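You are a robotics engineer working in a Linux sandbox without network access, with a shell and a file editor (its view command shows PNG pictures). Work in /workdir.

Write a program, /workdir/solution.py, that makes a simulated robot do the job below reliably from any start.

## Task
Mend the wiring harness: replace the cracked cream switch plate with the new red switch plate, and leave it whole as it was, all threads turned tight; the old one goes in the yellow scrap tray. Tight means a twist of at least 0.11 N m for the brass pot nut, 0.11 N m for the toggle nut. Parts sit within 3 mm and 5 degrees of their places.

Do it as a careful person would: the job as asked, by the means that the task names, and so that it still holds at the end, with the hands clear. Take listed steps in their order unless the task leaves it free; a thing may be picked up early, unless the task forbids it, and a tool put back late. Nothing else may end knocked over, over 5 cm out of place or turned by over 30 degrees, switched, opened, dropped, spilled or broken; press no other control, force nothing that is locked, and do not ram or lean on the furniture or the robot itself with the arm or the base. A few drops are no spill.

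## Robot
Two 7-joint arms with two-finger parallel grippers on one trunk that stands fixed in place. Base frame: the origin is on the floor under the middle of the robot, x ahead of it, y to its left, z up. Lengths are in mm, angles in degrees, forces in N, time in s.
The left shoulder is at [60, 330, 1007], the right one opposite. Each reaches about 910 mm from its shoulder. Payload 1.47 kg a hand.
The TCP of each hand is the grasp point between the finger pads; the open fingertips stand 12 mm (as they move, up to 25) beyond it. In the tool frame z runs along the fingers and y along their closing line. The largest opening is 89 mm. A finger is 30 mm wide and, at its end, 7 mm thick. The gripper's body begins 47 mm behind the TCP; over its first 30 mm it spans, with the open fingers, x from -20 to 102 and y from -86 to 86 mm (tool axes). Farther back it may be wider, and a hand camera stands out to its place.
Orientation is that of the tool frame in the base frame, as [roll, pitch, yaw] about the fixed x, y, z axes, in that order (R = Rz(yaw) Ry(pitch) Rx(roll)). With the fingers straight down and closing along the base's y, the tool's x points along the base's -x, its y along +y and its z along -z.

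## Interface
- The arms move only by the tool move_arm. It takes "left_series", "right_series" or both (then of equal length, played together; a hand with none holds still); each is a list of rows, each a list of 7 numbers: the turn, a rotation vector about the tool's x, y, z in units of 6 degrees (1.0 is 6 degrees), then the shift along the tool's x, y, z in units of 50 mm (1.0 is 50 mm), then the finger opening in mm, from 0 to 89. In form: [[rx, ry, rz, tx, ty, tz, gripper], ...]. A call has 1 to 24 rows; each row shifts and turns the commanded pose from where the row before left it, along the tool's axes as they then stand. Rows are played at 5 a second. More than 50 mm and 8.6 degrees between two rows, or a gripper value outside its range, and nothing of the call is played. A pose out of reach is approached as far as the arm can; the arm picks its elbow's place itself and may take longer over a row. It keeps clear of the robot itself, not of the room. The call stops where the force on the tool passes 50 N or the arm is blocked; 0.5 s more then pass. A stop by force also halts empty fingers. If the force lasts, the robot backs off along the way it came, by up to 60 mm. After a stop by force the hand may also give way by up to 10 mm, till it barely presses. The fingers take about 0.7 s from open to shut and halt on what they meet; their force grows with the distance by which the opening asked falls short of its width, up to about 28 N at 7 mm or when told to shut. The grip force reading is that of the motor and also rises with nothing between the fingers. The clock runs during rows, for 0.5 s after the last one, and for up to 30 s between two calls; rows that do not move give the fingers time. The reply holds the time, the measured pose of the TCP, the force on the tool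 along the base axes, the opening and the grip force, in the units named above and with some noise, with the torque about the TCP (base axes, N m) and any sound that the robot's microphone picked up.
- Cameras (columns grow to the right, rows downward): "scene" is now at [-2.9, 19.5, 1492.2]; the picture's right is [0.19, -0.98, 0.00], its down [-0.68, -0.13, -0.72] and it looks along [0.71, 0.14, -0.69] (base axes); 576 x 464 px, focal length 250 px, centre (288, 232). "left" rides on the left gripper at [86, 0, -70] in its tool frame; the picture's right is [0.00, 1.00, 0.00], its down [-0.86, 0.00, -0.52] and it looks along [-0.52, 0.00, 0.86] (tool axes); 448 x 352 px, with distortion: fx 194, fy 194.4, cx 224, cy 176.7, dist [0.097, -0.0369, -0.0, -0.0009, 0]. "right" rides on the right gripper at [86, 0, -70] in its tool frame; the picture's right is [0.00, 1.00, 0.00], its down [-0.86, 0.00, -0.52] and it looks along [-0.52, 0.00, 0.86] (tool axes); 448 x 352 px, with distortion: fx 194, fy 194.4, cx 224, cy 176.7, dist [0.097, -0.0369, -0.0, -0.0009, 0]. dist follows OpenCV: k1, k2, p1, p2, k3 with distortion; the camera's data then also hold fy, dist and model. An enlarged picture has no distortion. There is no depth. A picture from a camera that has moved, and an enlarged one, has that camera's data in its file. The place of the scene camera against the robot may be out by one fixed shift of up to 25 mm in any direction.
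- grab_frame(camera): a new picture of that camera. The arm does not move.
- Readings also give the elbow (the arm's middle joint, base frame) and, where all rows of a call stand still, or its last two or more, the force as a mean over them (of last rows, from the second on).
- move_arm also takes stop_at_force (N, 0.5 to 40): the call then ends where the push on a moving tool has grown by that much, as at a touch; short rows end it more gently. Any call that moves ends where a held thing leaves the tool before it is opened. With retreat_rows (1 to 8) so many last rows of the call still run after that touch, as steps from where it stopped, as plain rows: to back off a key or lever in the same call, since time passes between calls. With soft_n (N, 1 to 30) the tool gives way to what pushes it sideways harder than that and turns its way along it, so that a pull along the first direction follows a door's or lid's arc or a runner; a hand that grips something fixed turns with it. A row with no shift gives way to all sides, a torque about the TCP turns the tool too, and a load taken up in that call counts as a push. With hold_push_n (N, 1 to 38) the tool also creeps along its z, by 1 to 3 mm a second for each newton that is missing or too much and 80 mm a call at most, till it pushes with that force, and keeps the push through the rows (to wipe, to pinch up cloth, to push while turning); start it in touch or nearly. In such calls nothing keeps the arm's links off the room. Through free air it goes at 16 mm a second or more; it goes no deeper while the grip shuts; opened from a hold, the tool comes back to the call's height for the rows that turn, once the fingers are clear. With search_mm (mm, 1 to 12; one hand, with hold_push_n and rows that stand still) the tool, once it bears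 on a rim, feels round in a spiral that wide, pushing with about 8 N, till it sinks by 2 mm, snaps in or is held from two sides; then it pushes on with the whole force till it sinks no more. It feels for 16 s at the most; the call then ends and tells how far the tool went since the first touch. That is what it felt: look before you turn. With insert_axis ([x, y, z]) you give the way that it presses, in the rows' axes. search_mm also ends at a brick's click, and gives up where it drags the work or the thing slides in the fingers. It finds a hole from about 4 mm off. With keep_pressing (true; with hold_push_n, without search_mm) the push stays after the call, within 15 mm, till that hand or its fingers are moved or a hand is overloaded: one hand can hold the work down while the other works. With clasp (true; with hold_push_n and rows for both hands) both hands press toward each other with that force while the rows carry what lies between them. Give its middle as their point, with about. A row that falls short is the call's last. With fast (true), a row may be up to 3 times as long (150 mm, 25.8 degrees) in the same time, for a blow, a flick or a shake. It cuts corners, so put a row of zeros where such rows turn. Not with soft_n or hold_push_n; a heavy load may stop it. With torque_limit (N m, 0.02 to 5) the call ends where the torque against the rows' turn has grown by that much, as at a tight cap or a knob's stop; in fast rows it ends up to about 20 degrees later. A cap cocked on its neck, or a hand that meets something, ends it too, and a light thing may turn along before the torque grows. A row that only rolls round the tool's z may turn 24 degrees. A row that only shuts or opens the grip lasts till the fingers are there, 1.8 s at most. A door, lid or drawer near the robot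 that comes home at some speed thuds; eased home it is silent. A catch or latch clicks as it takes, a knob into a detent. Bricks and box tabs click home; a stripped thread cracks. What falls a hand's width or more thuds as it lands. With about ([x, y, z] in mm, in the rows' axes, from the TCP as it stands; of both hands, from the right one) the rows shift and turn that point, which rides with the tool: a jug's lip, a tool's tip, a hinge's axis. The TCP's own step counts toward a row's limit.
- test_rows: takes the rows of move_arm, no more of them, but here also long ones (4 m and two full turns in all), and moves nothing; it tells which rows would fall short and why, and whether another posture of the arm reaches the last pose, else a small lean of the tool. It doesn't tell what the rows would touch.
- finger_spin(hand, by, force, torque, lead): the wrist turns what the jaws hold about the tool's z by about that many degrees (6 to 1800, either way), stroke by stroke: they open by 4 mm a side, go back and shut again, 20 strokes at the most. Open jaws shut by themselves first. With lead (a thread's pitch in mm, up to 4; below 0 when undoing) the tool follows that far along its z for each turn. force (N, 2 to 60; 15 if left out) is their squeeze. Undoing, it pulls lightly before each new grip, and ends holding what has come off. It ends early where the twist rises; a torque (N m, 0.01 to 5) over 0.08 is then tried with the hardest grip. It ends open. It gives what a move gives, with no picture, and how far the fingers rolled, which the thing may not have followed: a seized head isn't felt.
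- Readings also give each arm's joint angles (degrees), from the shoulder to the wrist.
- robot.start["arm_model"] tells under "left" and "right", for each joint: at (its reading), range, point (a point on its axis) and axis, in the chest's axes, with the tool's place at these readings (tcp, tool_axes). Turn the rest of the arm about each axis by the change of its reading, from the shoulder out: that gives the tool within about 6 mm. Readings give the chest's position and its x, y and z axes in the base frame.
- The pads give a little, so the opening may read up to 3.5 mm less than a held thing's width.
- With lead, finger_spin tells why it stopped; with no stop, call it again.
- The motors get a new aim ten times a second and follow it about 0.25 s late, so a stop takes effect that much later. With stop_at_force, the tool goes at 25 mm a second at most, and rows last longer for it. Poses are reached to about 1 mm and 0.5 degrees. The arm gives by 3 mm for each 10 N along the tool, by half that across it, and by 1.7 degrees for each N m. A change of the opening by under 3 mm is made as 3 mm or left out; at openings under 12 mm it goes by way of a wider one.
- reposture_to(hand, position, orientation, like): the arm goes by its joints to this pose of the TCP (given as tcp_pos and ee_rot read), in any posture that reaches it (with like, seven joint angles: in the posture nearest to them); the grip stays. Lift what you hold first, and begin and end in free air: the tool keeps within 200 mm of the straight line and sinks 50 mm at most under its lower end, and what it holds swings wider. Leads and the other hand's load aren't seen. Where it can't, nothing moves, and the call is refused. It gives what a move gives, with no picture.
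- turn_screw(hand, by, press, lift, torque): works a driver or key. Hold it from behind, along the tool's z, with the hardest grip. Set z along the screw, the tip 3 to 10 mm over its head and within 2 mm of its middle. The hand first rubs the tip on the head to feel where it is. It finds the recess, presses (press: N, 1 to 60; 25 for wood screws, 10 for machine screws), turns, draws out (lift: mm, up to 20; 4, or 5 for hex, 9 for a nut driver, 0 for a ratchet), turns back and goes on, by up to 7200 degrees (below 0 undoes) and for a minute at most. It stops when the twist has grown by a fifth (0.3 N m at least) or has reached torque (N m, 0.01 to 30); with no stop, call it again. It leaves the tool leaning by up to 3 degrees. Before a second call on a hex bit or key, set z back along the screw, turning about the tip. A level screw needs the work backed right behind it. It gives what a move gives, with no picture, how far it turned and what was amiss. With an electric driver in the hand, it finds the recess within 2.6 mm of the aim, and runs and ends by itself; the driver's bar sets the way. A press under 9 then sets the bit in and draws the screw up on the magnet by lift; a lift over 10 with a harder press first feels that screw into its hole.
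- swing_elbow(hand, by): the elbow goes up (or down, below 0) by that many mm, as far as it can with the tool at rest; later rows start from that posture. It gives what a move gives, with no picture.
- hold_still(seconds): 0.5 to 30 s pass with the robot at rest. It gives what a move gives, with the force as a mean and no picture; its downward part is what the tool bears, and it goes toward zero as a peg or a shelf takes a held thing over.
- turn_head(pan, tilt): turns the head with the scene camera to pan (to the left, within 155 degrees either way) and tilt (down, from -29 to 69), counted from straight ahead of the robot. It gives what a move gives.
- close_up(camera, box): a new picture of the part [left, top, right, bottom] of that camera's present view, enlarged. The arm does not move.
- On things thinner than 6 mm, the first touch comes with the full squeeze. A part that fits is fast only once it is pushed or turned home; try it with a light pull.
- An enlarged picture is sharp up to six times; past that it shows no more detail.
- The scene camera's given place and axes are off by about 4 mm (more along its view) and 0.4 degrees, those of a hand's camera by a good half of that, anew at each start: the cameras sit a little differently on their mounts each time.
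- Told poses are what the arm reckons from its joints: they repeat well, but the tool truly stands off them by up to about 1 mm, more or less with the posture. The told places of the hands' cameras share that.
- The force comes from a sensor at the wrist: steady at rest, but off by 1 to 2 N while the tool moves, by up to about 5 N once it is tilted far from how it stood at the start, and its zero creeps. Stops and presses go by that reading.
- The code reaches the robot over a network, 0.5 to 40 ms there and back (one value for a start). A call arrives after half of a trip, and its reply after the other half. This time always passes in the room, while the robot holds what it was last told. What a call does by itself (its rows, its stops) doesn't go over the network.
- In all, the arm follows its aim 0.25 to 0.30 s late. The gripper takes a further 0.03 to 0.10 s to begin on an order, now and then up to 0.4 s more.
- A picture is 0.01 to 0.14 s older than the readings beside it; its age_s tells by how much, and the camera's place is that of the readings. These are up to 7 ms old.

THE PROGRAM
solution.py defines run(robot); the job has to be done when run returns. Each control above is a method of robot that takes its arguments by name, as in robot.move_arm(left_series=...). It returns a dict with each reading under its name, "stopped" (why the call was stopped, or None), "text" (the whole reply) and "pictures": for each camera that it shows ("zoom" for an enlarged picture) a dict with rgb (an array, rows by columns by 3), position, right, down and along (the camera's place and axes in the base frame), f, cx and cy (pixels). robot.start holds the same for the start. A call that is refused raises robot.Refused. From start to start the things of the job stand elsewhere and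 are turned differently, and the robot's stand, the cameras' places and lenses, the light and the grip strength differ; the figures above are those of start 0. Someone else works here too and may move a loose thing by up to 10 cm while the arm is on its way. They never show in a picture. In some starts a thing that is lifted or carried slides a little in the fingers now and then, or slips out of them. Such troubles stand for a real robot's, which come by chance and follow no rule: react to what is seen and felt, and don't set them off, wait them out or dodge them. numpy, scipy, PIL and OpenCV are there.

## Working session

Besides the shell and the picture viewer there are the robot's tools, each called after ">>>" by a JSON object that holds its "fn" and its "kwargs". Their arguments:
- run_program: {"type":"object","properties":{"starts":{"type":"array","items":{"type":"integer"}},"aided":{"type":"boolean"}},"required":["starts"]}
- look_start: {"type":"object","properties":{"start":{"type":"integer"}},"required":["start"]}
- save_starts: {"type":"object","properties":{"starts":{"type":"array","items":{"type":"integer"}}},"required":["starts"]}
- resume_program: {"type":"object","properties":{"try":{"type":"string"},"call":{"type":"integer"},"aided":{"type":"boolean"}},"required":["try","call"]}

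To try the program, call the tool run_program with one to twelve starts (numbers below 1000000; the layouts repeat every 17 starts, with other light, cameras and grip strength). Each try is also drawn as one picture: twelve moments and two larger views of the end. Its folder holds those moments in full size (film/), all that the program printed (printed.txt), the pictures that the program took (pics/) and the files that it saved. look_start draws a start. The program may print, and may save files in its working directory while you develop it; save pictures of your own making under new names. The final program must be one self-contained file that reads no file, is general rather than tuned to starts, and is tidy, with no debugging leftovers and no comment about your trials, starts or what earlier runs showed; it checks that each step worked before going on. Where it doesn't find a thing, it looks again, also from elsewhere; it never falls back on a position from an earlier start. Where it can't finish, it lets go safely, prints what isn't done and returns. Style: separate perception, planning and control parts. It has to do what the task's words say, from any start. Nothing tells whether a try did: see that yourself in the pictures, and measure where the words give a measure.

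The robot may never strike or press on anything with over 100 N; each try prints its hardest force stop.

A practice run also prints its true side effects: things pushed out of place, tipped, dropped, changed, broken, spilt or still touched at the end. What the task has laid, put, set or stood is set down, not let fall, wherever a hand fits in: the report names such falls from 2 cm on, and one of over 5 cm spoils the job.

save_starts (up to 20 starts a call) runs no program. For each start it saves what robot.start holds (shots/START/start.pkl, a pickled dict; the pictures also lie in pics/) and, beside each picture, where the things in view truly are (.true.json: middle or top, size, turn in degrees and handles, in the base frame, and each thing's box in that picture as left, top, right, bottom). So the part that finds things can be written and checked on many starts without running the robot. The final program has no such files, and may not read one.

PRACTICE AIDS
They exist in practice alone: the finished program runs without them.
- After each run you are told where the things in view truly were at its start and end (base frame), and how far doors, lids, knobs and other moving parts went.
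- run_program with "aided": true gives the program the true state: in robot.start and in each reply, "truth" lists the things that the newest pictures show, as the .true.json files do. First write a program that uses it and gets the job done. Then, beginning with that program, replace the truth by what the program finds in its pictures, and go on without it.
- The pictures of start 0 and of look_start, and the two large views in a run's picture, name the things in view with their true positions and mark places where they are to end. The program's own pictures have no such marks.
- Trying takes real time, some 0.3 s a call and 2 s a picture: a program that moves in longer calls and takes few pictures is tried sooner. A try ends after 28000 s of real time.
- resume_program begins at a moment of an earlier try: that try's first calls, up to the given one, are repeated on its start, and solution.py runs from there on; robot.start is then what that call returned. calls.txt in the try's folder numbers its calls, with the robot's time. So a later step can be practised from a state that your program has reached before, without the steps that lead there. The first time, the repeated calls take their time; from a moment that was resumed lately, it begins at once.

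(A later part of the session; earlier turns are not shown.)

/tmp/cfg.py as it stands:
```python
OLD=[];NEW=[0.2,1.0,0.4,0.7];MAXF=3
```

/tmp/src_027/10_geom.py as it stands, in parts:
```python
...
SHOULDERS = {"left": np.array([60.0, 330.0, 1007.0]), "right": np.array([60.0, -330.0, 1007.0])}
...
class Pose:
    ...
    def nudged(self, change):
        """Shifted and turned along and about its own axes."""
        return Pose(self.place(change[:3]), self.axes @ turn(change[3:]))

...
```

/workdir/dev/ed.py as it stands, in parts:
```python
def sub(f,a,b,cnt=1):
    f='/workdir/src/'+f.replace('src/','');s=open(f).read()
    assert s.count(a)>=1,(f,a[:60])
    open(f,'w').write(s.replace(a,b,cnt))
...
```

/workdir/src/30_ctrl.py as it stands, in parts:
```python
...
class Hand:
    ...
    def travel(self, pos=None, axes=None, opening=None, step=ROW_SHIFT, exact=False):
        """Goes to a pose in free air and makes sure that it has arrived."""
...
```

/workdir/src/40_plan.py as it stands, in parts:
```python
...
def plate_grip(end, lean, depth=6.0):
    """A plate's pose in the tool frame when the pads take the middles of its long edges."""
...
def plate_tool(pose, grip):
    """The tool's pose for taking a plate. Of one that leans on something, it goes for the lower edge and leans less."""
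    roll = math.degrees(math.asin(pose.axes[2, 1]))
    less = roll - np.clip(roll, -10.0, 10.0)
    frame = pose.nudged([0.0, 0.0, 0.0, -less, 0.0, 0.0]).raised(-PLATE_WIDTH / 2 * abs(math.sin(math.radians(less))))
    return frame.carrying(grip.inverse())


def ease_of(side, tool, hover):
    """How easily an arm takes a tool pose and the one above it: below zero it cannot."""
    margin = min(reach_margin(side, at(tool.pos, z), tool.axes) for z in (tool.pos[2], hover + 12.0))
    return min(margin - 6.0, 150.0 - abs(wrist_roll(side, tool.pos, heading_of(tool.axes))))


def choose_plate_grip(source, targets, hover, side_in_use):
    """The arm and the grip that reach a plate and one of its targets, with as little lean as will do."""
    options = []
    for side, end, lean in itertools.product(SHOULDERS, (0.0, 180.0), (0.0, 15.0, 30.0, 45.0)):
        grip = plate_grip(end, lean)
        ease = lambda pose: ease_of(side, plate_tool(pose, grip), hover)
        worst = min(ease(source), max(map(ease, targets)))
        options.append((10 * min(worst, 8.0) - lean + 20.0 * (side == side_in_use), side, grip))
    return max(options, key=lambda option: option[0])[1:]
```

```bash
cd /workdir; sed -n 1,330p src/42_job.py
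```

```text
# ======================================================================================================
# Planning: the steps of the job
# ======================================================================================================

class Worker:
    """Moves the hand in use about the bench, looks at things with it, and keeps the layout up to date."""

    def __init__(self, robot):
        self.robot, self.layout = robot, Layout()
        self.hands = {side: Hand(robot, side) for side in SHOULDERS}
        self.hand = None
        self.load = None                    # the thing in the fingers
        self.grip = self.first_grip = None  # its pose in the tool frame: as last seen, and as it was taken
        self.lean = 0.0                     # of the tool, for setting it down
        self.felt_height = None             # of the fitted plate
        self.scene_error = np.zeros(3)

    # --- moving ---

    def stand_by(self, hand):
        """Takes a hand out of the other's way and out of the head's view."""
        if hand.aim[2] < 1090.0:
            self.clear_height(hand)
            hand.travel(within_reach(hand.side, at(hand.aim, 1100.0), hand.aim_axes))
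        hand.travel([280.0, SHOULDERS[hand.side][1] * 1.03, 1200.0], downward(HEADING[hand.side]))

    def use(self, side):
        if self.hand is not self.hands[side]:
            if self.hand:
                self.stand_by(self.hand)
            self.hand = self.hands[side]
        if not self.hand.camera.calibrated:
            self.calibrate()

    def clear_height(self, hand):
        if hand.aim[2] < self.layout.hover - 1.0:
            hand.rise(min(hand.aim[2] + 30.0, self.layout.hover), step=10.0)
            hand.travel(within_reach(hand.side, at(hand.aim, self.layout.hover), hand.aim_axes, 3.0))

    def go(self, position, axes, opening=None, exact=False):
        """Goes up to a safe height, across, and carefully down to a pose."""
        hand = self.hand
        if np.linalg.norm((position - hand.aim)[:2]) > 25.0 or np.linalg.norm(turn_vector(axes.T @ hand.aim_axes)) > 15:
            self.clear_height(hand)
            above = at(position, max(position[2], self.layout.hover))
            hand.travel(within_reach(hand.side, above, axes, 3.0), axes, opening)
        if position[2] < min(hand.aim[2], self.layout.hover) - 3.0:
            if opening is not None and abs(opening - hand.aim_opening) > 1.0:
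                hand.set_fingers(opening)
            if hand.move(position, axes, step=5.0, stop_at_force=5.0):
                raise Fault("something is in the way")
        if exact or opening is not None and abs(opening - hand.aim_opening) > 1.0 or hand.misses(position, axes, 1.5, 1):
            hand.travel(position, axes, opening, exact=exact)

    def go_near(self, position, axes, opening=None):
        self.go(within_reach(self.hand.side, position, axes, 5.0), axes, opening)

    def tool_for(self, pose):
        """The tool's pose that brings the load to a pose."""
        return pose.carrying(self.grip.inverse())

    def let_go(self, extra=9.0):
        """Opens the fingers where the load is."""
        load, self.load = self.load, None
        load.pose = self.hand.pose.carrying(self.grip)
        self.hand.set_fingers(load.width + extra)

    # --- looking ---

    def look(self, points, at_load=False):
        """A picture from the hand in use. On request it also measures how the load lies in the fingers."""
        hand, load = self.hand, self.load
        if at_load:
            points = np.vstack([points, surroundings(load.shape, hand.pose.carrying(self.grip), 6.0)])
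        view = hand.camera.look(hand.pose, hand.opening, points)
        if at_load:
            match = held_pose(view, load.shape, self.first_grip, isinstance(load, Part))
            if match.quality < 0.5:
                raise Fault(f"the {load.name} is not seen in the fingers")
            self.grip = match.pose
        if load:
            view.hide(load.shape.placed(view.tool.carrying(self.grip)))
        return view

    def survey(self):
        """Maps the bench with the head's camera, from other angles too if a thing is not found."""
        layout = self.layout
        for hand in self.hands.values():
            self.stand_by(hand)
        for pan, tilt, box in ((0, 45, [144, 90, 504, 380]), (8, 40, [130, 100, 530, 422]), (-8, 50, [40, 20, 540, 423])):
            self.robot.turn_head(pan=pan, tilt=tilt)
            bench = BenchMap(View(self.robot.close_up(camera="scene", box=box)["pictures"]["zoom"]))
            found = {"holder": bench.holder(layout.holder_outline), "tray": bench.tray(), "new plate": bench.new_plate()}
            if all(found.values()):
                break
        return bench, {name: Pose(pose.pos - self.scene_error, pose.axes) for name, pose in found.items() if pose}

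    def find_again(self, name, height):
        """Where the head's camera sees a thing that is no longer where it was."""
        found = self.survey()[1]
        if name not in found:
            raise Fault(f"the {name} is not to be seen")
        return Pose(at(found[name].pos, self.layout.bench + height), found[name].axes)

    def get_bearings(self):
        """Finds everything roughly with the head, then the holder exactly with a hand."""
        layout = self.layout
        bench, found = self.survey()
        if len(found) < 3:
            raise Fault("the holder, the tray and the new plate are not all to be seen")
        layout.holder = found["holder"]
        self.use(layout.side_for(layout.holder.pos))
        self.scene_error = found["holder"].pos - layout.holder.pos
        layout.tray = Pose(at(found["tray"].pos - self.scene_error, layout.bench), found["tray"].axes)
        plate = Pose(at(found["new plate"].pos - self.scene_error, layout.bench + REST_HEIGHT), found["new plate"].axes)
        behind = -np.sign(plate.local(layout.holder.pos)[1])
        layout.new_plate.pose, layout.rest = plate, plate.nudged([0, REST_OFFSET * behind, -REST_HEIGHT, 0, 0, 0])
        board = bench.peg_board()
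        if board:
            self.find_peg_board(Pose(at(board.pos - self.scene_error, layout.bench + BOARD_HEIGHT), board.axes))
        seen_height = layout.bench + self.scene_error[2]
        layout.spots = bench.view.at_height(bench.points.reshape(-1, 3), seen_height) - self.scene_error
        known = (layout.things() + TRAY.placed(layout.tray)).placed(Pose(self.scene_error))
        layout.room, layout.covered = bench.floor_plan(found["holder"], known)

    def find_peg_board(self, rough):
        """Its pegs are in the way of the fingers, and look like parts."""
        layout = self.layout
        self.go_near(at(rough.pos, layout.hover + 25.0), downward(HEADING[self.hand.side]), WIDE_OPEN)
        match = find_oblong(self.look(surroundings(BOARD, rough, 12.0)), BOARD, PEGS, [rough], 12.0, [3, 3, 0, 0, 0, 2])
        layout.board = match.pose if match.quality > 0.5 else None

    def view_holder(self, axes, reach):
        layout = self.layout
        self.go_near(layout.holder.pos + 86.0 * UP, axes, None if self.load else WIDE_OPEN)
        view = self.look(surroundings(BASE + PLATE, layout.holder, reach))
        poses = [layout.holder.turned(yaw) for yaw in ((0,) if reach < 15 else (0, -4, 4))]
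        leeway = [3, 3, 0 if self.hand.camera.calibrated else 6, 0, 0, 2]
        return view, find_oblong(view, layout.holder_outline, layout.posts_shape(), poses, reach, leeway)

    def find_holder(self):
        layout = self.layout
        for reach, afresh in ((12.0, False), (48.0, False), (48.0, True)):
            if afresh:
                layout.holder = self.find_again("holder", PLATE_HEIGHT)
            view, match = self.view_holder(layout.along_holder(self.hand.side), reach)
            if match.quality > 0.7:
                layout.holder = match.pose
                return view
        raise Fault("the holder is not to be seen")

    def calibrate(self):
        """Measures how the camera sits on the hand: sideways by a half turn over the holder, in height by a touch."""
        layout, hand = self.layout, self.hand
        self.find_holder()
        sightings = [self.view_holder(layout.along_holder(hand.side) @ yawed(roll), 14.0) for roll in (180.0, 0.0)]
        if min(match.quality for _, match in sightings) < 0.7:
            raise Fault("the holder is not seen well")
        layout.holder = hand.camera.calibrate([(view, match.pose) for view, match in sightings],
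                                              layout.holder_outline + layout.posts_shape())
        if self.felt_height is None:
            top = layout.seat(layout.knobs[1]) + KNOB.height * UP
            self.go(top + (tip_length(0.0) + 14.0) * UP, hand.aim_axes, 0.0)
            if not hand.descend(hand.aim[2] - 26.0, slow=26.0):
                raise Fault("the knob is not where it was seen")
            self.felt_height = hand.tip[2] - KNOB.seat - KNOB.height
            hand.rise(hand.aim[2] + 9.0)
        hand.camera.correct_height(layout.holder.pos[2], self.felt_height)
        layout.holder = Pose(at(layout.holder.pos, self.felt_height), layout.holder.axes)

    def sight_post(self, post, opening=None):
        """Looks at a post from close by, with the load if there is one, and corrects the holder's place."""
        layout = self.layout
        for again in (False, True):
            if again:
                self.find_holder()
            axes, mark = layout.along_holder(self.hand.side), layout.mark_of(post)
            self.go_near(at(layout.holder.place(post.frame.pos) - 10.0 * axes[:, 0], layout.hover), axes, opening)
            view = self.look(surroundings(mark, layout.holder, 9.0), at_load=bool(self.load))
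            match = search(view, mark, [layout.holder], 4.0, 0.6, [1, 1, 0, 0, 0, 0])
            if match.quality > 0.55:
                layout.holder = match.pose
                return
        raise Fault("the post is not to be seen")

    def sight_holder_past_plate(self):
        """Corrects the holder's place from beside it, keeping the plate in the fingers level."""
        layout, shape = self.layout, BASE + self.layout.posts_shape()
        for reach, height, afresh in ((5.0, 10.0, False), (48.0, 50.0, False), (48.0, 50.0, True)):
            if afresh:
                layout.holder = self.find_again("holder", PLATE_HEIGHT)
            tool, across = self.tool_for(layout.holder), layout.holder.axes[:, 1]
            aside = across * np.sign(across @ (SHOULDERS[self.hand.side] - tool.pos))
            self.go_near(at(tool.pos + 42.0 * aside - 55.0 * tool.axes[:, 2], layout.hover + height), tool.axes)
            view = self.look(surroundings(BASE + PLATE, layout.holder, reach), at_load=True)
            poses = [layout.holder.turned(yaw) for yaw in ((0,) if reach < 15 else (0, -4, 4))]
            match = search(view, shape, poses, reach, 1.0 if reach < 15 else 2.0, [1, 1, 0, 0, 0, 0.5])
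            if match.quality > 0.5:
                layout.holder = match.pose
                return
        raise Fault("the holder is not seen beside the new plate")

    def sight_stems(self):
        """Corrects the holder's place by the two nearest stems, which stand through the plate in the fingers."""
        layout, hand = self.layout, self.hand
        eye = layout.holder.local(hand.pose.place(hand.camera.mount.pos))
        stems = sum((post.stem.placed(post.frame) for post in POSTS if post.x * eye[0] >= 0), Shape())
        view = hand.camera.look(hand.pose, hand.opening, surroundings(stems, layout.holder, 8.0))
        match = search(view, stems, [layout.holder], 2.0, 0.4, [0.7, 0.7, 0, 0, 0, 0.3])
        if match.quality > 0.45:
            layout.holder = match.pose

    def sight_part(self, part):
        """Looks from close above whether a loose part lies upright where it is thought to, and corrects its place."""
        layout, position = self.layout, part.pose.pos
        self.use(layout.side_for(position, layout.seat(part)))
        near_holder = np.all(np.abs(layout.holder.local(position)[:2]) < [135.0, 90.0])
        axes = downward(heading_of(layout.way_round(self.hand.side, part).axes))
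        self.go_near(at(position, layout.hover if near_holder else position[2] + 60.0), axes, part.width + 10.0)
        view = self.look(surroundings(part.shape, part.pose, 14.0))
        match = search(view, part.kind.face, [Pose(position)], 12.0, 1.0, [2, 2, 2, 0, 0, 0])
        seen = match.quality > 0.68 and layout.may_lie_at(part, match.pose.pos)
        if seen:
            part.pose = match.pose
        return seen

    def sweep_for(self, part):
        """Looks in wider and wider rings round a part's last place. Yields the lines of sight to its look-alikes."""
        layout, kind = self.layout, part.kind
        tiles = sorted(itertools.product((0, -150, 150), (0, -130, 130, -260, 260)), key=np.linalg.norm)
        for tile, turned in [(tiles[0], turned) for turned in (0, 90, -90)] + [(tile, 0) for tile in tiles[1:]]:
            middle = at(part.pose.pos[:2] + tile, layout.bench + kind.height / 2)
            self.use(layout.side_for(middle))
            axes = downward(HEADING[self.hand.side] + turned)
            self.go_near(at(middle - 55.0 * axes[:, 0], layout.hover + 25.0), axes, WIDE_OPEN)
            view = self.look(surroundings(part.shape, Pose(middle), 85.0))
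            view.hide(layout.pegs, margin=1.5)
            poses = [pose for height in (3.0, 36.0) for pose in kind.poses_about(middle + height * UP)]
            lines = [layout.places_in_line(view, kind.middle(match.pose))
                     for match in look_alikes(view, part.shape, poses, 90.0, 2.0) if match.quality > 0.38]
            yield from [line for line in lines if not layout.meets_other_part(part, line)][:3]

    def examine(self, part, line):
        """Looks from two sides at something that lies on a line of sight, and matches a part to it."""
        layout, views, middle = self.layout, [], line.mean(axis=0)
        self.use(layout.side_for(middle, layout.seat(part)))
        for heading in layout.view_headings(self.hand.side, middle):
            self.go_near(at(middle, layout.hover), downward(heading), WIDE_OPEN)
            views.append(self.look(np.vstack([surroundings(part.shape, Pose(end), 12.0) for end in line[[0, -1]]])))
            views[-1].hide(layout.pegs, margin=1.5)
        return locate_part(views, part.kind, line, part.pose.axes[:, 2])

    def find_part(self, part):
        """Finds a loose part where it was put, or else at any tilt round there. A fair match waits for a better one."""
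        if not part.tumbled and part.upright and self.sight_part(part):
            return
        matches = []
        for count, line in enumerate(self.sweep_for(part)):
            match = self.examine(part, line)
            foot = part.kind.foot(match.pose)
            if self.layout.may_lie_at(part, foot):
                failures = sum(np.linalg.norm((tool.pos - foot)[:2]) < 18.0 for tool in part.blocked)
                matches = ranked(matches + [Match(match.pose, match.quality - 0.015 * failures)])
            if matches and matches[0].quality > max(0.43, 0.58 - 0.04 * count):
                part.pose, part.tumbled = matches[0].pose, False
                return
        raise Fault(f"the {part.name} is not to be found")

    def sight_plate(self, plate, reach, spread):
        """Looks whether a plate lies level near where it is thought to, and corrects its place."""
        side = self.hand.side
        axes = downward(HEADING[side] + wrap(plate.pose.yaw - HEADING[side], 180.0))
        self.go_near(at(plate.pose.pos, self.layout.hover + 10.0), axes, WIDE_OPEN)
        view = self.look(surroundings(PLATE, plate.pose, reach))
        poses = plate_poses(plate.pose.pos, plate.pose.yaw + np.arange(-spread, spread + 1, 4))
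        match = find_oblong(view, PLATE, HOLES, poses, reach, [3, 3, 5, 0.5, 1, 2])
        if match.quality > 0.65:
            plate.pose = match.pose
        return match.quality > 0.65

    def search_plate(self, plate):
        """Looks widely round a plate's last place from two sides, which together tell how it lies."""
        layout, views = self.layout, []
        middle = at(plate.pose.pos, layout.bench)
        self.use(layout.side_for(middle))
        for turned in (-35.0, 35.0):
            axes = downward(HEADING[self.hand.side] + turned)
            self.go_near(at(middle - 30.0 * axes[:, 0], layout.hover + 60.0), axes, WIDE_OPEN)
            views.append(self.look(surroundings(PLATE, Pose(middle, plate.pose.axes), 110.0)))
        for view in views:
            rough = spot_plate(view, middle, plate.pose.yaw, is_red=plate is layout.new_plate)
            match = rough and locate_plate(views, rough, [view.at_height(rough.pos, layout.bench + height)
                                                          for height in np.arange(1.0, 74.0, 3.0)])
            if match and match.quality > 0.55:
                plate.pose, plate.tumbled = match.pose, match.pose.tilt > 8.0
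                return True
        return False

    def find_plate(self, plate):
        """Finds a plate where it was last seen, or at any tilt round there, or else with the head."""
        if plate.fitted:
            self.find_holder()
            plate.pose = self.layout.holder
        elif not (not plate.tumbled and self.sight_plate(plate, 14.0, 4) or self.search_plate(plate)):
            if plate is self.layout.new_plate:
                plate.pose = self.find_again("new plate", REST_HEIGHT)
            if not self.sight_plate(plate, 30.0, 8):
                raise Fault(f"the {plate.name} is not to be found")

    def find_tray(self, axes):
        layout = self.layout
        for reach, afresh in ((20.0, False), (20.0, True)):
            if afresh:
                layout.tray = self.find_again("tray", 0.0)
            self.go_near(at(layout.tray.pos, layout.hover + 15.0), axes)
            view = self.look(surroundings(TRAY, layout.tray, reach), at_load=bool(self.load))
            match = search(view, TRAY, [layout.tray.turned(yaw) for yaw in (0, -3, 3)], reach, 2.0, [3, 3, 0, 0, 0, 2])
            if match.quality > 0.55:
                layout.tray = match.pose
                return view
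        raise Fault("the tray is not to be seen")


class Job(Worker):
    """The steps of the job. Each can be begun again from wherever a fault has left things."""

    TRIES = 7
```

```bash
cd /workdir; sed -n 330,640p src/42_job.py
```

```text
    def __init__(self, robot):
        super().__init__(robot)
        self.faults = 0     # in the step at hand

    def steps(self):
        layout = self.layout
        steps = [("find the things", self.get_bearings, ())]
        steps += [(f"take off a {part.name}", self.take_off, (part,)) for part in layout.parts]
        steps += [("lay the old plate in the tray", self.scrap_old_plate, ())]
        steps += [("fit the new plate", self.fit_new_plate, ())]
        steps += [(f"put back a {part.name}", self.put_back, (part,))
                  for part in layout.washers + layout.nuts + layout.knobs]
        return steps

    def run(self):
        steps = self.steps()
        while steps and self.attempt(*steps[0]):
            steps.pop(0)
        self.attempt("withdraw", self.withdraw, ())
        print("Not done: " + "; ".join(name for name, _, _ in steps) if steps else "Done.")

    def attempt(self, name, step, arguments):
        self.faults = 0
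        while self.faults < self.TRIES:
            try:
                if self.faults:
                    self.regroup()
                step(*arguments)
                return True
            except Exception as fault:      # a refused picture or a failed computation is met like any fault
                print(f"{name}: {fault}")
                self.faults += 1
                if isinstance(fault, Slipped) and self.load:
                    self.load.pose, self.load.tumbled = self.hand.pose.carrying(self.grip), True
                    self.load = None
        return False

    def regroup(self):
        """After a fault: frees the fingers unless they carry something, and goes up."""
        hand = self.hand
        if hand:
            if not self.load:
                hand.set_fingers(hand.opening + 8.0)
            self.clear_height(hand)

    def withdraw(self):
        if self.hand:
            self.regroup()
            if self.load:
                try:
                    self.set_aside()
                except Fault:
                    self.hand.descend(self.layout.bench)
                    self.let_go()
            self.stand_by(self.hand)

    # --- small parts ---

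    def carry(self, load, grip):
        load.fitted, load.blocked = False, []
        self.load, self.grip, self.first_grip = load, grip, grip
        self.lean = max(round(lean_of(self.hand.aim_axes)), 0.0)

    def take_hold(self, part, pose):
        """Notes that the fingers have a part, which they have centred between them, and lifts it clear."""
        tool = self.hand.pose
        axes = pose.axes if pose.tilt > 10.0 else yawed(heading_of(tool.axes))
        middle = tool.place(tool.local(part.kind.middle(pose)) * [1, 0, 1])
        self.carry(part, Pose(middle - part.kind.height / 2 * axes[:, 2], axes).seen_from(tool))
        self.hand.lift(min(self.hand.aim[2] + 30.0, self.layout.hover), force=8.0)

    def pick(self, part, pose, tool):
        """Takes a part by its sides, with the fingertips just over what it lies on or leans against."""
        hand = self.hand
        part.blocked.append(tool)
        self.go(at(tool.pos, min(hand.aim[2], tool.pos[2] + 37.0)), tool.axes, part.width + 10.0, exact=True)
        if hand.descend(tool.pos[2] - 3.5):
            if (part.kind.middle(pose) - hand.tip) @ hand.axes[:, 2] > 0.8:
                raise Fault(f"the fingers do not get down round the {part.name}")
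            if hand.pos[2] - tool.pos[2] < 2.8:
                pose = pose.raised(hand.pos[2] - tool.pos[2])
            hand.rise(hand.aim[2] + 0.9)
        hand.grip(part.width)
        self.take_hold(part, pose)

    def pick_loose(self, part):
        """Takes a loose part upright. One that lies tilted or far off is first set down anew."""
        for _ in range(6):
            self.find_part(part)
            tool = self.layout.way_round(self.hand.side, part)
            self.pick(part, part.pose, tool)
            lean = round(lean_of(tool.axes))
            if part.upright and not lean and abs(self.grip.pos[0]) < 9.0:
                return
            if lean == TIP_OVER_FROM:
                self.lean = TIP_OVER_TO
            self.set_aside()
        raise Fault(f"the {part.name} does not come to lie upright")

    def grip_knob(self, knob):
        hand, seat = self.hand, self.layout.seat(knob)
        hand.travel(at(seat, hand.aim[2]), exact=True)
        if hand.rise(seat[2] + 2.0 + tip_length(knob.width), step=4.0, stop_at_force=4.0):
            raise Fault("the fingers do not get down round the knob")
        hand.grip(knob.width)

    def pull_knob(self, knob):
        self.grip_knob(knob)
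        self.hand.rise(self.hand.aim[2] + 6.0, step=3.0)
        self.take_hold(knob, Pose(self.layout.seat(knob) + 6.0 * UP))

    def take_off(self, part):
        layout = self.layout
        if part.fitted:
            self.use(layout.side_for(layout.seat(part)))
            self.sight_post(part.post, part.width + 10.0)
            if part.kind is KNOB:
                self.pull_knob(part)
            elif part.kind is WASHER:
                seat = Pose(layout.seat(part))
                self.pick(part, seat, Pose(seat.pos + tip_length(part.width + 10.0) * UP, self.hand.aim_axes))
            else:
                NutDriver(self.hand, part.kind, layout.seat(part), -1).undo()
                self.take_hold(part, Pose(layout.thread_start(part)))
        elif self.load is not part:
            self.pick_loose(part)
        self.set_aside()
        if not self.sight_part(part):
            raise Fault(f"the {part.name} does not lie where it was put")

    def set_aside(self):
        """Sets the load down on a free spot of the bench."""
        layout, hand, load = self.layout, self.hand, self.load
        spot = layout.free_spot(hand.side, load)
        axes = layout.way_down(hand.side, load, spot, self.lean)
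        corners = self.grip.place(load.shape.corners) @ axes.T
        fingertips = box((-15.0, 15.0), (0.0,), (tip_length(load.width),)) @ axes.T
        level = spot[2] - np.vstack([corners, fingertips])[:, 2].min()
        self.go(at(spot - corners.mean(axis=0), level + 25.0), axes)
        if not hand.descend(level - 4.0, slow=10.0) or hand.pos[2] > level + max(7.0, np.ptp(corners[:, 2]) - 2.0):
            layout.rule_out(spot, 15.0)
            raise Fault("the bench is not bare there")
        hand.rise(hand.aim[2] + 0.4)
        self.let_go()
        load.tumbled = load.pose.tilt > 40.0
        load.pose = Pose(at(spot, layout.bench), load.pose.axes if load.tumbled else yawed(load.pose.yaw))
        hand.rise(hand.aim[2] + 30.0, step=10.0)

    def lower_to(self, pose):
        """Brings the load straight down to a pose over its post."""
        hand, tool = self.hand, self.tool_for(pose)
        hand.travel(at(tool.pos, hand.aim[2]), tool.axes, exact=True)
        if hand.descend(tool.pos[2], slow=0.0):
            raise Fault(f"the {self.load.name} does not pass over its post")

    def lower_onto_post(self, target, slack):
        """Lowers the load the last stretch to its target, feeling for the way where it stops on a rim.

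        Returns how far above the target it stays.
        """
        hand, tool = self.hand, self.tool_for(target)
        hand.home_in(tool, self.grip.pos)
        hand.descend(tool.pos[2] - 2.5, slow=30.0)
        if hand.pos[2] - tool.pos[2] > slack:
            hand.feel_into_place(2.0 + self.faults % 2)
        return hand.pos[2] - tool.pos[2]

    def put_onto_post(self, part):
        layout, post = self.layout, part.post
        if self.load is not part:
            self.pick_loose(part)
        if layout.margin(self.hand.side, layout.seat(part)) < 3.0 or self.faults == 3:
            self.set_aside()
            self.pick_loose(part)
        self.sight_post(post)
        if part.kind.pitch:
            target, entry, slack = layout.thread_start(part), 0.0, 3.0
        else:
            target, entry, slack = layout.seat(part), (post.top if part.kind is KNOB else post.thread_top), 4.5
            entry -= part.kind.seat
        target = Pose(target, yawed(heading_of(self.hand.aim_axes)))
        self.lower_to(target.raised(entry + 3.0))
        if self.lower_onto_post(target, slack) > slack:
            raise Fault(f"the {part.name} does not go onto its post")
        self.let_go()
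        part.fitted = True

    def put_back(self, part):
        layout = self.layout
        if not part.fitted:
            self.put_onto_post(part)
        else:
            self.use(layout.side_for(layout.seat(part)))
            self.sight_post(part.post, part.width + 10.0)
        if part.kind is KNOB:
            self.press_knob(part)
        elif part.kind.pitch:
            driver = NutDriver(self.hand, part.kind, layout.seat(part), 1)
            driver.start()
            print(f"{part.name}: tight with {driver.run_down():.2f} N m")
        self.clear_height(self.hand)

    def press_knob(self, knob):
        """Presses a knob home with the shut fingertips."""
        hand, top = self.hand, self.layout.seat(knob) + KNOB.height * UP
        self.clear_height(hand)
        self.go(at(top, self.layout.hover + 3.0), self.layout.along_holder(hand.side), exact=True)
        hand.set_fingers(0.0)
        level = top[2] + tip_length(0.0)
        if not hand.descend(level - 4.0, slow=14.0):
            knob.fitted = False
            raise Fault("the knob is not on its shaft")
        hand.sounds = ""
        for force in (20.0, 25.0, 30.0):
            hand.rise(level - force, step=0.1 + force / 24, stop_at_force=force)
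            hand.set_pose(at(top, level + 4.0), hand.aim_axes)
            if "snap" in hand.sounds:
                return
        hand.rise(level + 8.0)
        hand.set_fingers(knob.width + 10.0)
        self.grip_knob(knob)
        if not hand.resists_pull():
            raise Fault("the knob does not snap home")
        hand.set_fingers(knob.width + 10.0)

    # --- plates ---

    def pick_plate(self, plate, targets):
        """Takes a plate by its long edges, in a way that also reaches one of the target poses."""
        layout = self.layout
        side, grip = choose_plate_grip(plate.pose, targets, layout.hover, self.hand.side)
        self.use(side)
        hand, tool = self.hand, plate_tool(plate.pose, grip)
        self.go(tool.pos + 25.0 * UP, tool.axes, PLATE_WIDTH + 10.0)
        view = self.look(surroundings(PLATE, plate.pose, 6.0))
        shape, level = PLATE + (layout.posts_shape() if plate.fitted else HOLES), layout.lying_level(plate.pose)
        match = search(view, shape, [plate.pose, level], 6.0, 1.0, [2, 2, 1, 0.2, 0.3, 1])
        if match.quality < 0.55:
            raise Fault(f"the {plate.name} is no longer where it was")
        plate.pose = steadied(view, shape, match, level).pose
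        tool = plate_tool(plate.pose, grip)
        hand.travel(at(tool.pos, hand.aim[2]), tool.axes, exact=True)
        if hand.descend(tool.pos[2], slow=9.0):
            if hand.pos[2] > tool.pos[2] + 8.5:
                raise Fault(f"the fingers do not get down round the {plate.name}")
            hand.rise(hand.aim[2] + 0.4)
        hand.grip(PLATE_WIDTH)
        grip = plate.pose.seen_from(hand.pose)
        hand.lift(hand.aim[2] + 12.0, force=8.0)
        self.carry(plate, grip)
        hand.lift(layout.hover + 10.0, force=8.0)

    def scrap_old_plate(self):
        """One that has slipped into the tray is laid down anew, unless the fingers cannot get at it there."""
        layout, plate = self.layout, self.layout.old_plate
        places = lambda: [layout.tray.raised(TRAY_FLOOR + PLATE_THICKNESS).turned(end) for end in (0, 180)]
        if self.load is not plate:
            self.find_plate(plate)
            if self.faults > 1 and layout.in_tray(plate):
                return
            self.pick_plate(plate, places())
        hand = self.hand
        best_tool = lambda: max(map(self.tool_for, places()), key=lambda tool: ease_of(hand.side, tool, layout.hover))
        self.find_tray(best_tool().axes)
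        tool = best_tool()
        self.go(tool.pos + 40.0 * UP, tool.axes)
        if not hand.descend(tool.pos[2] - 3.0, slow=14.0) or hand.pos[2] > tool.pos[2] + 16.0:
            raise Fault("the old plate does not get down into the tray")
        hand.rise(hand.aim[2] + 0.4)
        self.let_go(8.0)
        plate.pose = Pose(at(plate.pose.pos, layout.bench + TRAY_FLOOR + PLATE_THICKNESS), plate.pose.axes)
        self.clear_height(hand)
        self.find_plate(plate)
        if not layout.in_tray(plate):
            raise Fault("the old plate does not lie in the tray")

    def fit_new_plate(self):
        layout, plate = self.layout, self.layout.new_plate
        if self.load is not plate:
            self.find_plate(plate)
            self.pick_plate(plate, [layout.holder])
        hand, entry = self.hand, MIDDLE_POT.thread_top + PLATE_THICKNESS
        self.sight_holder_past_plate()
        self.lower_to(layout.holder.raised(entry + 3.0))
        self.sight_stems()
        if self.lower_onto_post(layout.holder, slack=6.0) > entry - 1.5:
            raise Fault("the new plate does not go onto its posts")
        self.let_go(8.0)
        self.clear_height(hand)
        self.find_plate(plate)
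        corners = layout.holder.local(plate.pose.place(PLATE.corners))
        if np.any(np.abs(corners).max(axis=0) > np.abs(PLATE.corners).max(axis=0) + 2.5):
            raise Fault("the new plate does not lie flat on the holder")
        plate.fitted = True


def run(robot):
    Job(robot).run()
```

```bash
cd /workdir; cat dev/f.sh; cat dev/pinj.py; cat dev/hook.py dev/hook2.py; ls runs | tail -8; tail -60 runs/035_start29/printed.txt | cut -c1-220
```

```text
#!/bin/bash
# f.sh run start from to
cut -c1-200 /workdir/runs/$1_start$2/log.txt | awk -v a=$3 -v b=$4 '/^[0-9]+ /{n=$1} n>=a&&n<=b' | sed 's/ {.stop_at_force.: / sf/; s/ j7 [-0-9.]*//; s/ Tz [-0-9.]*//'

# ---- dev: deliberate plate drops ----
import random
_lpl=locate_plate
def locate_plate(views,rough,line):
    t0=time.time();m=_lpl(views,rough,line);a=m.pose.axes
    print('LOCP',m.pose.pos,'yaw %.0f pitch %.0f roll %.0f q%.2f %.0fs'%(m.pose.yaw,-math.degrees(math.asin(a[2,0])),math.degrees(math.asin(a[2,1])),m.quality,time.time()-t0))
    ims=[]
    for v in views:
        im=np.ascontiguousarray(v.rgb[...,::-1].astype(np.uint8))
        for q in v.edge_lines(PLATE+HOLES,m.pose,5)[1]: cv2.circle(im,(int(q[0]*16),int(q[1]*16)),8,(0,255,0),-1,cv2.LINE_AA,4)
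        ims.append(im)
    im=np.hstack(ims);cv2.putText(im,'%d q%.2f t%.0f'%(SPY[0].n,m.quality,m.pose.tilt),(3,14),0,0.5,(0,255,255),1);cv2.imwrite('k%04d.jpg'%SPY[0].n,im)
    pickle.dump(dict(views=[dict(rgb=v.rgb.astype(np.uint8),eye=(v.eye.pos,v.eye.axes),f=v.focal,c=v.centre,free=np.packbits(v.free)) for v in views],last=LAST[0],truth=SPY[0].truth),open('k%04d.pkl'%SPY[0].n,'wb'))
    return m
LAST=[None]
def ptruth(plate):
    return [(t['centre'],t['yaw'],t['tilt']) for t in SPY[0].truth if ('red' if 'new' in plate.name else 'cream') in t['name'] and 'centre' in t]
def pdrop(job,plate,u):
    L,h=job.layout,job.hand
    if plate is L.old_plate:
        tool=max((job.tool_for(L.tray.turned(e)) for e in (0,180)),key=lambda t:ease_of(h.side,t,L.hover));a=job.tool_for(L.holder)
        if abs(wrap(heading_of(a.axes)-heading_of(tool.axes)))>120: a=job.tool_for(L.holder.turned(180))
        goal=at(tool.pos,L.hover+15)
    else:
        tool=job.tool_for(L.holder);across=L.holder.axes[:,1];aside=across*np.sign(across@(SHOULDERS[h.side]-tool.pos))
        goal=at(tool.pos+42*aside-55*tool.axes[:,2],L.hover+10);a=job.tool_for(REST0[0])
    p=at(a.pos,L.hover+10)*(1-u)+goal*u;ax=turn(turn_vector(tool.axes@a.axes.T)*u)@a.axes
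    job.go_near(p,ax)
    plate.pose,plate.tumbled=h.pose.carrying(job.grip),True;job.load=None;LAST[0]=(plate.name,plate.pose.pos,plate.pose.yaw)
    h.aim_opening=50;h.move(h.aim+unit(goal-a.pos)*[4,4,0],rest=5);h.move(rest=3)
    print('DROP',plate.name,u,ptruth(plate))
REST0=[None]
def pcycle(job,plate,u,state):
    L=job.layout;tg=[L.holder] if plate is L.new_plate else [L.tray.turned(e) for e in (0,180)]
    if plate in LOST: return
    if job.faults>=MAXF: print('LOST',plate.name,ptruth(plate));LOST.append(plate);return
    if not state:
        if job.load is not plate: job.find_plate(plate);job.pick_plate(plate,tg)
        pdrop(job,plate,u);state['n']=SPY[0].n
    job.find_plate(plate);job.pick_plate(plate,tg)
    job.look(surroundings(plate.shape,job.hand.pose.carrying(job.grip),6),at_load=True)
    print('OK',plate.name,SPY[0].n-state['n'],'calls',job.grip.pos,ptruth(plate))
def steps(job):
    L=job.layout;job.felt_height=944.0
    for k,p in enumerate(L.parts): p.fitted=False;p.pose=Pose(np.array([600.+50*(k%3),-400-50*(k//3),900]))
    S=[("find",job.get_bearings,()),("note",lambda:REST0.__setitem__(0,(job.find_plate(L.new_plate),L.new_plate.pose)[1]),())]
    S+=[("old",pcycle,(job,L.old_plate,u,{})) for u in OLD]
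    S+=[("scrap",lambda:L.old_plate in LOST or job.scrap_old_plate(),())]
    S+=[("new",pcycle,(job,L.new_plate,u,{})) for u in NEW]
    S+=[("fit",lambda:LOST or job.fit_new_plate(),())]
    return S
Job.steps=steps;LOST=[];Job.withdraw=lambda job:None

import builtins,time,pickle,os
np.set_printoptions(precision=2,suppress=True,linewidth=200)
_log=open('log.txt','w')
def log(*a): builtins.print(*a,file=_log,flush=True)
def short(r,names=('knob','nut','washer','switch plate','holder','tray','rest','peg')):
    return ' '.join('%s%s/%d/%d'%(t['name'].split()[-2][:3]+t['name'].split()[-1][:3],[int(v) for v in t['centre']],t.get('yaw',0),t.get('tilt',0)) for t in r.get('truth',[]) if any(n in t['name'] for n in names) and 'centre' in t).replace(', ',',')
class Spy:
    def __init__(s,robot):
        s._r=robot;s.start=robot.start;s.Refused=robot.Refused;s.n=0;s.seen=set();s.last=robot.start;s.truth=robot.start.get('truth');s.side='right';s.k=0
    def __getattr__(s,name):
        f=getattr(s._r,name)
        def call(**kw):
            r=f(**kw);s.n+=1
            if 'truth' in r:s.truth=r['truth']
            if 'clock' in r:
                s.last=r
                h=kw.get('hand') or ('left' if 'left_series' in kw else 'right')
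                o={k:v for k,v in kw.items() if 'series' not in k and k not in('hand','position','orientation','like','insert_axis')}
                n=len(kw.get(h+'_series',[]))
                log('%d %s%s %s t%.0f'%(s.n,h[0],n or ' '+name,o or '',r['clock']),r[h+'_tcp_pos'],r[h+'_ee_rot'],'j7',r[h+'_joint angles'][6],'F',r[h+'_force'],'Tz',r[h+'_wrist_torque'][2],'op',r[h+'_opening'],r[h+'_finger_force'])
                for ln in r['text'].split('\n'):
                    if not ln.startswith(('clock','left_','right_','chest','head pan','left joints','right joints')): log('     >>',ln[:150].replace('the force on the tool changed by as much as was asked','touch').split('; the commanded')[0])
            for c,p in r.get('pictures',{}).items():
                s.k+=1
                h=kw.get('camera','scene')
                L=s.last
                pickle.dump(dict(p,camera=h,truth=r.get('truth'),call=s.n,**({'tcp':L[h+'_tcp_pos'],'rpy':L[h+'_ee_rot'],'op':L[h+'_opening']} if h!='scene' else {})),open('p%04d.pkl'%s.n,'wb'))
                log('%d pic %s'%(s.n,h))
            now=set(short(r).split())
            if now-s.seen: log('     TRUTH',' '.join(sorted(now-s.seen)))
            s.seen=now|{x for x in s.seen if x[:6] not in {y[:6] for y in now}} if now else s.seen
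            return r
        return call
def thing(robot,name): return [t for t in robot.truth if t['name']==name]
def snap(a,P,width):
    d=a.axes.T@(np.array(P)-a.pos)-[86,0,-70];z=d@[-.515,0,.857]
    u,v=224+194*d[1]/z,176.7+194*(d@[-.857,0,-.515])/z
    w=min(448,max(75,width*194/z));h=w*352/448
    u=min(max(u,w/2),448-w/2);v=min(max(v,h/2),352-h/2)
    return a.robot.close_up(camera=a.side,box=[u-w/2,v-h/2,u+w/2,v+h/2])
def guarded(f):
    def run(robot):
        import traceback
        try: return f(Spy(robot))
        except Exception as e:
            log(traceback.format_exc()); builtins.print('EXC',repr(e)[:200],traceback.extract_tb(e.__traceback__)[1].lineno)
    return run

# ---- dev instrumentation ----
def _wrap_vision():
    g=globals();depth=[0]
    def inst(name):
        f=g[name]
        def w(view,*a,**k):
            depth[0]+=1
            try: m=f(view,*a,**k)
            finally: depth[0]-=1
            if depth[0]==0:
                p=m.pose;tv=turn_vector(p.axes@yawed(-p.yaw)) if name!='held_pose' else turn_vector(downward(0)@p.axes)
                log('  SEE',sys._getframe(1).f_code.co_name,name,p.pos,'yaw %.1f'%p.yaw,tv,'q%.2f'%m.quality)
                sh=a[0]+a[1] if name=='find_oblong' else a[0]
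                P=view.tool.carrying(p) if name=='held_pose' else p
                if not hasattr(view,'im'): view.im=np.ascontiguousarray(view.rgb[...,::-1].astype(np.uint8))
                _,px,_=view.edge_lines(sh,P,5)
                for q,s in zip(px,view.shows(px)):
                    if np.abs(q).max()<2000: cv2.circle(view.im,(int(q[0]*16),int(q[1]*16)),8,(0,255,0) if s else (255,0,255),-1,cv2.LINE_AA,4)
                view.txt=getattr(view,'txt',0)+1
                cv2.putText(view.im,'%d %s q%.2f'%(SPY[0].n,sys._getframe(1).f_code.co_name,m.quality),(3,14*view.txt),0,0.45,(0,255,255),1)
                cv2.imwrite('v%04d.jpg'%SPY[0].n,view.im)
                pickle.dump(dict(eye=(view.eye.pos,view.eye.axes),tool=(view.tool.pos,view.tool.axes) if hasattr(view,'tool') else None,free=np.packbits(view.free)),open('e%04d.pkl'%SPY[0].n,'wb'))
            return m
        g[name]=w
    for n in ('search','find_oblong','held_pose'): inst(n)
import sys
SPY=[None]
_wrap_vision()
_lp=locate_part
def locate_part(views,kind,line,last):
    m=_lp(views,kind,line,last);foot=line[0];mid=m.pose.place(kind.height/2*UP)
    log('  LOC',SPY[0].n,kind.name,mid,'tilt %.0f dir %.0f q%.2f'%(m.pose.tilt,bearing(m.pose.axes[:,2]),m.quality))
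    ims=[]
    for v in views:
        im=np.ascontiguousarray(v.rgb[...,::-1].astype(np.uint8))
        for q in v.edge_lines(kind.shape,m.pose,5)[1]: cv2.circle(im,(int(q[0]*16),int(q[1]*16)),8,(0,255,0),-1,cv2.LINE_AA,4)
        ims.append(im)
    im=np.hstack(ims);cv2.putText(im,'%d q%.2f t%.0f'%(SPY[0].n,m.quality,m.pose.tilt),(3,14),0,0.5,(0,255,255),1);cv2.imwrite('l%04d.jpg'%SPY[0].n,im)
    pickle.dump(dict(views=[dict(rgb=v.rgb.astype(np.uint8),eye=(v.eye.pos,v.eye.axes),f=v.focal,c=v.centre,free=np.packbits(v.free)) for v in views],kind=kind.name,foot=foot,line=line,last=last,truth=SPY[0].truth),open('l%04d.pkl'%SPY[0].n,'wb'))
    return m
_la=look_alikes
def look_alikes(view,shape,poses,reach,step,**k):
    t=time.time();ms=_la(view,shape,poses,reach,step,**k)
    log('  ALIKE',SPY[0].n,'%.0fs'%(time.time()-t),' '.join('%s/%d/%.2f'%(m.pose.pos.astype(int),m.pose.tilt,m.quality) for m in ms[:6]))
    pickle.dump(dict(eye=(view.eye.pos,view.eye.axes),tool=None,free=np.packbits(view.free),mid=poses[0].pos),open('e%04d.pkl'%SPY[0].n,'wb'))
    return ms
_print=print
def print(*a):
    e=sys.exc_info()[1]
    if e is not None and not isinstance(e,Fault): import traceback;log(traceback.format_exc())
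    log('PRINT',SPY[0].n,*a);_print(SPY[0].n,*a)
_attempt=Job.attempt
def attempt(self,name,step,args):
    log('STEP',SPY[0].n,name);return _attempt(self,name,step,args)
Job.attempt=attempt
_run=run
@guarded
def run(robot):
    SPY[0]=robot
    _run(robot);_print('clock',robot.last['clock'])
029_start29
029_start30
030_start29
031_start29
032_start29
033_start29
034_start29
035_start29
72 DROP new plate 0.2 [([618.0, -11.0, 910.0], -77.0, 29)]
79 LOCP [618.57 -10.91 912.63] yaw 103 pitch -1 roll -32 q0.85 23s
86 new: the fingers do not get down round the new plate
93 LOCP [618.3  -10.2  910.67] yaw 103 pitch 0 roll -30 q0.87 19s
100 new: the fingers do not get down round the new plate
107 LOCP [618.49 -10.4  911.11] yaw 103 pitch 0 roll -30 q0.87 25s
114 new: the fingers do not get down round the new plate
117 LOST new plate [([618.0, -11.0, 910.0], -77.0, 29)]
117 Done.
clock 755.8
```

```bash
cd /workdir; dev/f.sh 035 29 70 88; ls runs/035_start29 | head -80; ls runs/035_start29/film
```

```text
70 l2  t590 [621.4, -10.7, 1016.7] [-179.7, -15.6, -79.8] F [0.8, 0.6, 0.1] op 38.1 24.2
     TRUTH swipla[622,-13,996]/-80/1
71 l6  t592 [618.1, -9.4, 1016.4] [-180.0, -15.6, -79.7] F [0.8, 0.7, -0.1] op 50.4 0.0
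     TRUTH swipla[618,-11,910]/-77/29
72 l4  t593 [618.1, -9.4, 1016.4] [-180.0, -15.6, -79.7] F [0.7, 0.5, 0.2] op 50.4 0.1
PRINT 72 DROP new plate 0.2 [([618.0, -11.0, 910.0], -77.0, 29)]
73 l4  t595 [618.0, -9.5, 1099.7] [-180.0, -15.6, -79.7] F [0.6, 0.9, 0.2] op 50.4 0.0
74 l14  t598 [279.7, 341.1, 1199.5] [180.0, -0.2, -89.9] F [0.6, 0.4, -0.2] op 50.4 0.0
75 r13  t601 [604.6, -37.4, 1065.6] [-179.9, 0.0, 54.9] F [0.0, -0.2, 0.5] op 88.8 0.0
76 r reposture_to  t602 [604.4, -37.8, 1066.7] [-179.9, 0.0, 54.9] F [0.2, -0.2, 0.2] op 88.8 0.0
77 pic right
78 r10  t604 [631.4, -41.5, 1066.6] [-179.9, -0.2, 125.2] F [0.1, -0.2, 0.3] op 88.8 0.0
79 pic right
PRINT 79 LOCP [618.57 -10.91 912.63] yaw 103 pitch -1 roll -32 q0.85 23s
80 r24  t639 [617.7, -15.7, 1013.0] [-171.9, -2.9, -55.1] F [0.3, -0.9, 0.0] op 47.9 0.1
81 r4  t641 [615.6, -11.7, 1006.5] [-170.1, 0.6, -77.5] F [0.3, -0.3, 0.0] op 47.9 0.0
82 r12 sf5.0} t644 [615.5, -12.4, 947.3] [-170.1, 0.6, -77.4] F [0.3, -0.2, 0.2] op 47.9 0.1
83 pic right
  SEE pick_plate search [618.14 -10.31 910.88] yaw 102.6 [  7.32 -30.65  -0.14] q0.93
84 r2  t645 [615.4, -11.4, 947.6] [-170.1, 0.6, -77.4] F [0.1, -0.5, 0.4] op 47.9 0.1
85 r reposture_to  t646 [615.4, -11.5, 947.6] [-170.1, 0.6, -77.4] F [0.0, -0.5, 0.3] op 47.9 0.0
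86 r6 sf3.0} t648 [615.9, -11.2, 933.6] [-170.0, 0.6, -77.4] F [0.0, -0.5, 0.8] op 47.9 0.1
     >> stopped in row 6 (right hand): touch
PRINT 86 new: the fingers do not get down round the new plate
87 r1  t648 [615.5, -11.5, 933.1] [-169.9, 0.5, -77.5] F [2.6, -0.3, -1.0] op 55.7 0.1
88 r3  t650 [614.7, -10.4, 963.4] [-170.0, 0.6, -77.4] F [0.4, -0.5, -0.2] op 56.0 0.1
calls.txt
e0009.pkl
e0012.pkl
e0014.pkl
e0016.pkl
e0019.pkl
e0021.pkl
e0023.pkl
e0027.pkl
e0029.pkl
e0031.pkl
e0034.pkl
e0046.pkl
e0055.pkl
e0057.pkl
e0060.pkl
e0083.pkl
e0097.pkl
e0111.pkl
film
film.png
k0079.jpg
k0079.pkl
k0093.jpg
k0093.pkl
k0107.jpg
k0107.pkl
log.txt
p0001.pkl
p0002.pkl
p0009.pkl
p0012.pkl
p0014.pkl
p0016.pkl
p0019.pkl
p0021.pkl
p0023.pkl
p0027.pkl
p0029.pkl
p0031.pkl
p0034.pkl
p0046.pkl
p0055.pkl
p0057.pkl
p0060.pkl
p0077.pkl
p0079.pkl
p0083.pkl
p0091.pkl
p0093.pkl
p0097.pkl
p0105.pkl
p0107.pkl
p0111.pkl
pics
printed.txt
solution.py
v0009.jpg
v0012.jpg
v0014.jpg
v0016.jpg
v0019.jpg
v0021.jpg
v0023.jpg
v0027.jpg
v0029.jpg
v0031.jpg
v0034.jpg
v0046.jpg
v0055.jpg
v0057.jpg
v0060.jpg
v0083.jpg
v0097.jpg
v0111.jpg
00_480s.png
01_507s.png
02_507s.png
03_535s.png
04_564s.png
05_593s.png
06_593s.png
07_639s.png
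08_690s.png
09_744s.png
10_744s.png
11_756s.png
```

View /workdir/runs/035_start29/v0083.jpg

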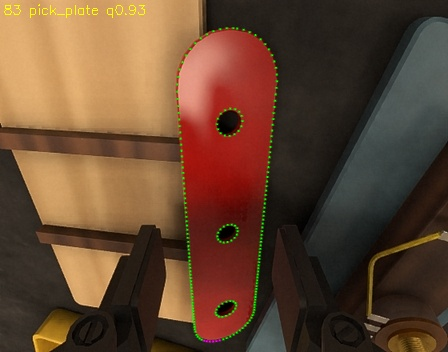

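View /workdir/runs/035_start29/k0079.jpg

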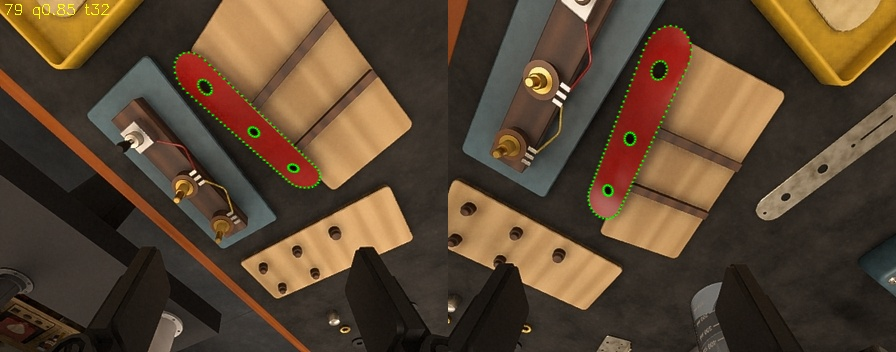

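```bash
cd /workdir; cat dev/ed.py; python3 - <<'E'
import sys; sys.path.insert(0,'dev')
from ed import *
sub('src/40_plan.py','''def choose_plate_grip(source, targets, hover, side_in_use):
    """The arm and the grip that reach a plate and one of its targets, with as little lean as will do."""
    options = []
    for side, end, lean in itertools.product(SHOULDERS, (0.0, 180.0), (0.0, 15.0, 30.0, 45.0)):
        grip = plate_grip(end, lean)
        ease = lambda pose: ease_of(side, plate_tool(pose, grip), hover)
        worst = min(ease(source), max(map(ease, targets)))
''','''def choose_plate_grip(plate, targets, hover, side_in_use):
    """The arm and the grip that reach a plate and one of its targets, with as little lean as will do.

    After each failure the grip lies elsewhere along the plate.
    """
    options, shift = [], (0.0, 14.0, -14.0)[len(plate.blocked) % 3]
    for side, end, lean in itertools.product(SHOULDERS, (0.0, 180.0), (0.0, 15.0, 30.0, 45.0)):
        grip = plate_grip(end, lean).nudged([shift, 0.0, 0.0, 0.0, 0.0, 0.0])
        ease = lambda pose: ease_of(side, plate_tool(pose, grip), hover)
        worst = min(ease(plate.pose), max(map(ease, targets)))
''')
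sub('src/42_job.py','choose_plate_grip(plate.pose, targets','choose_plate_grip(plate, targets')
sub('src/42_job.py','''        tool = plate_tool(plate.pose, grip)
        hand.travel(''','''        tool = plate_tool(plate.pose, grip)
        plate.blocked.append(tool)
        hand.travel(''')
E
echo 'OLD=[];NEW=[0.2];MAXF=5' > /tmp/cfg.py; dev/build.sh /tmp/cfg.py dev/pinj.py; echo built
```

```text
def sub(f,a,b,cnt=1):
    f='/workdir/src/'+f.replace('src/','');s=open(f).read()
    assert s.count(a)>=1,(f,a[:60])
    open(f,'w').write(s.replace(a,b,cnt))
def between(f,a,b,new):
    f='/workdir/src/'+f.replace('src/','');s=open(f).read();i=s.index(a);j=s.index(b,i) if b else len(s)
    open(f,'w').write(s[:i]+new+s[j:])
built
```

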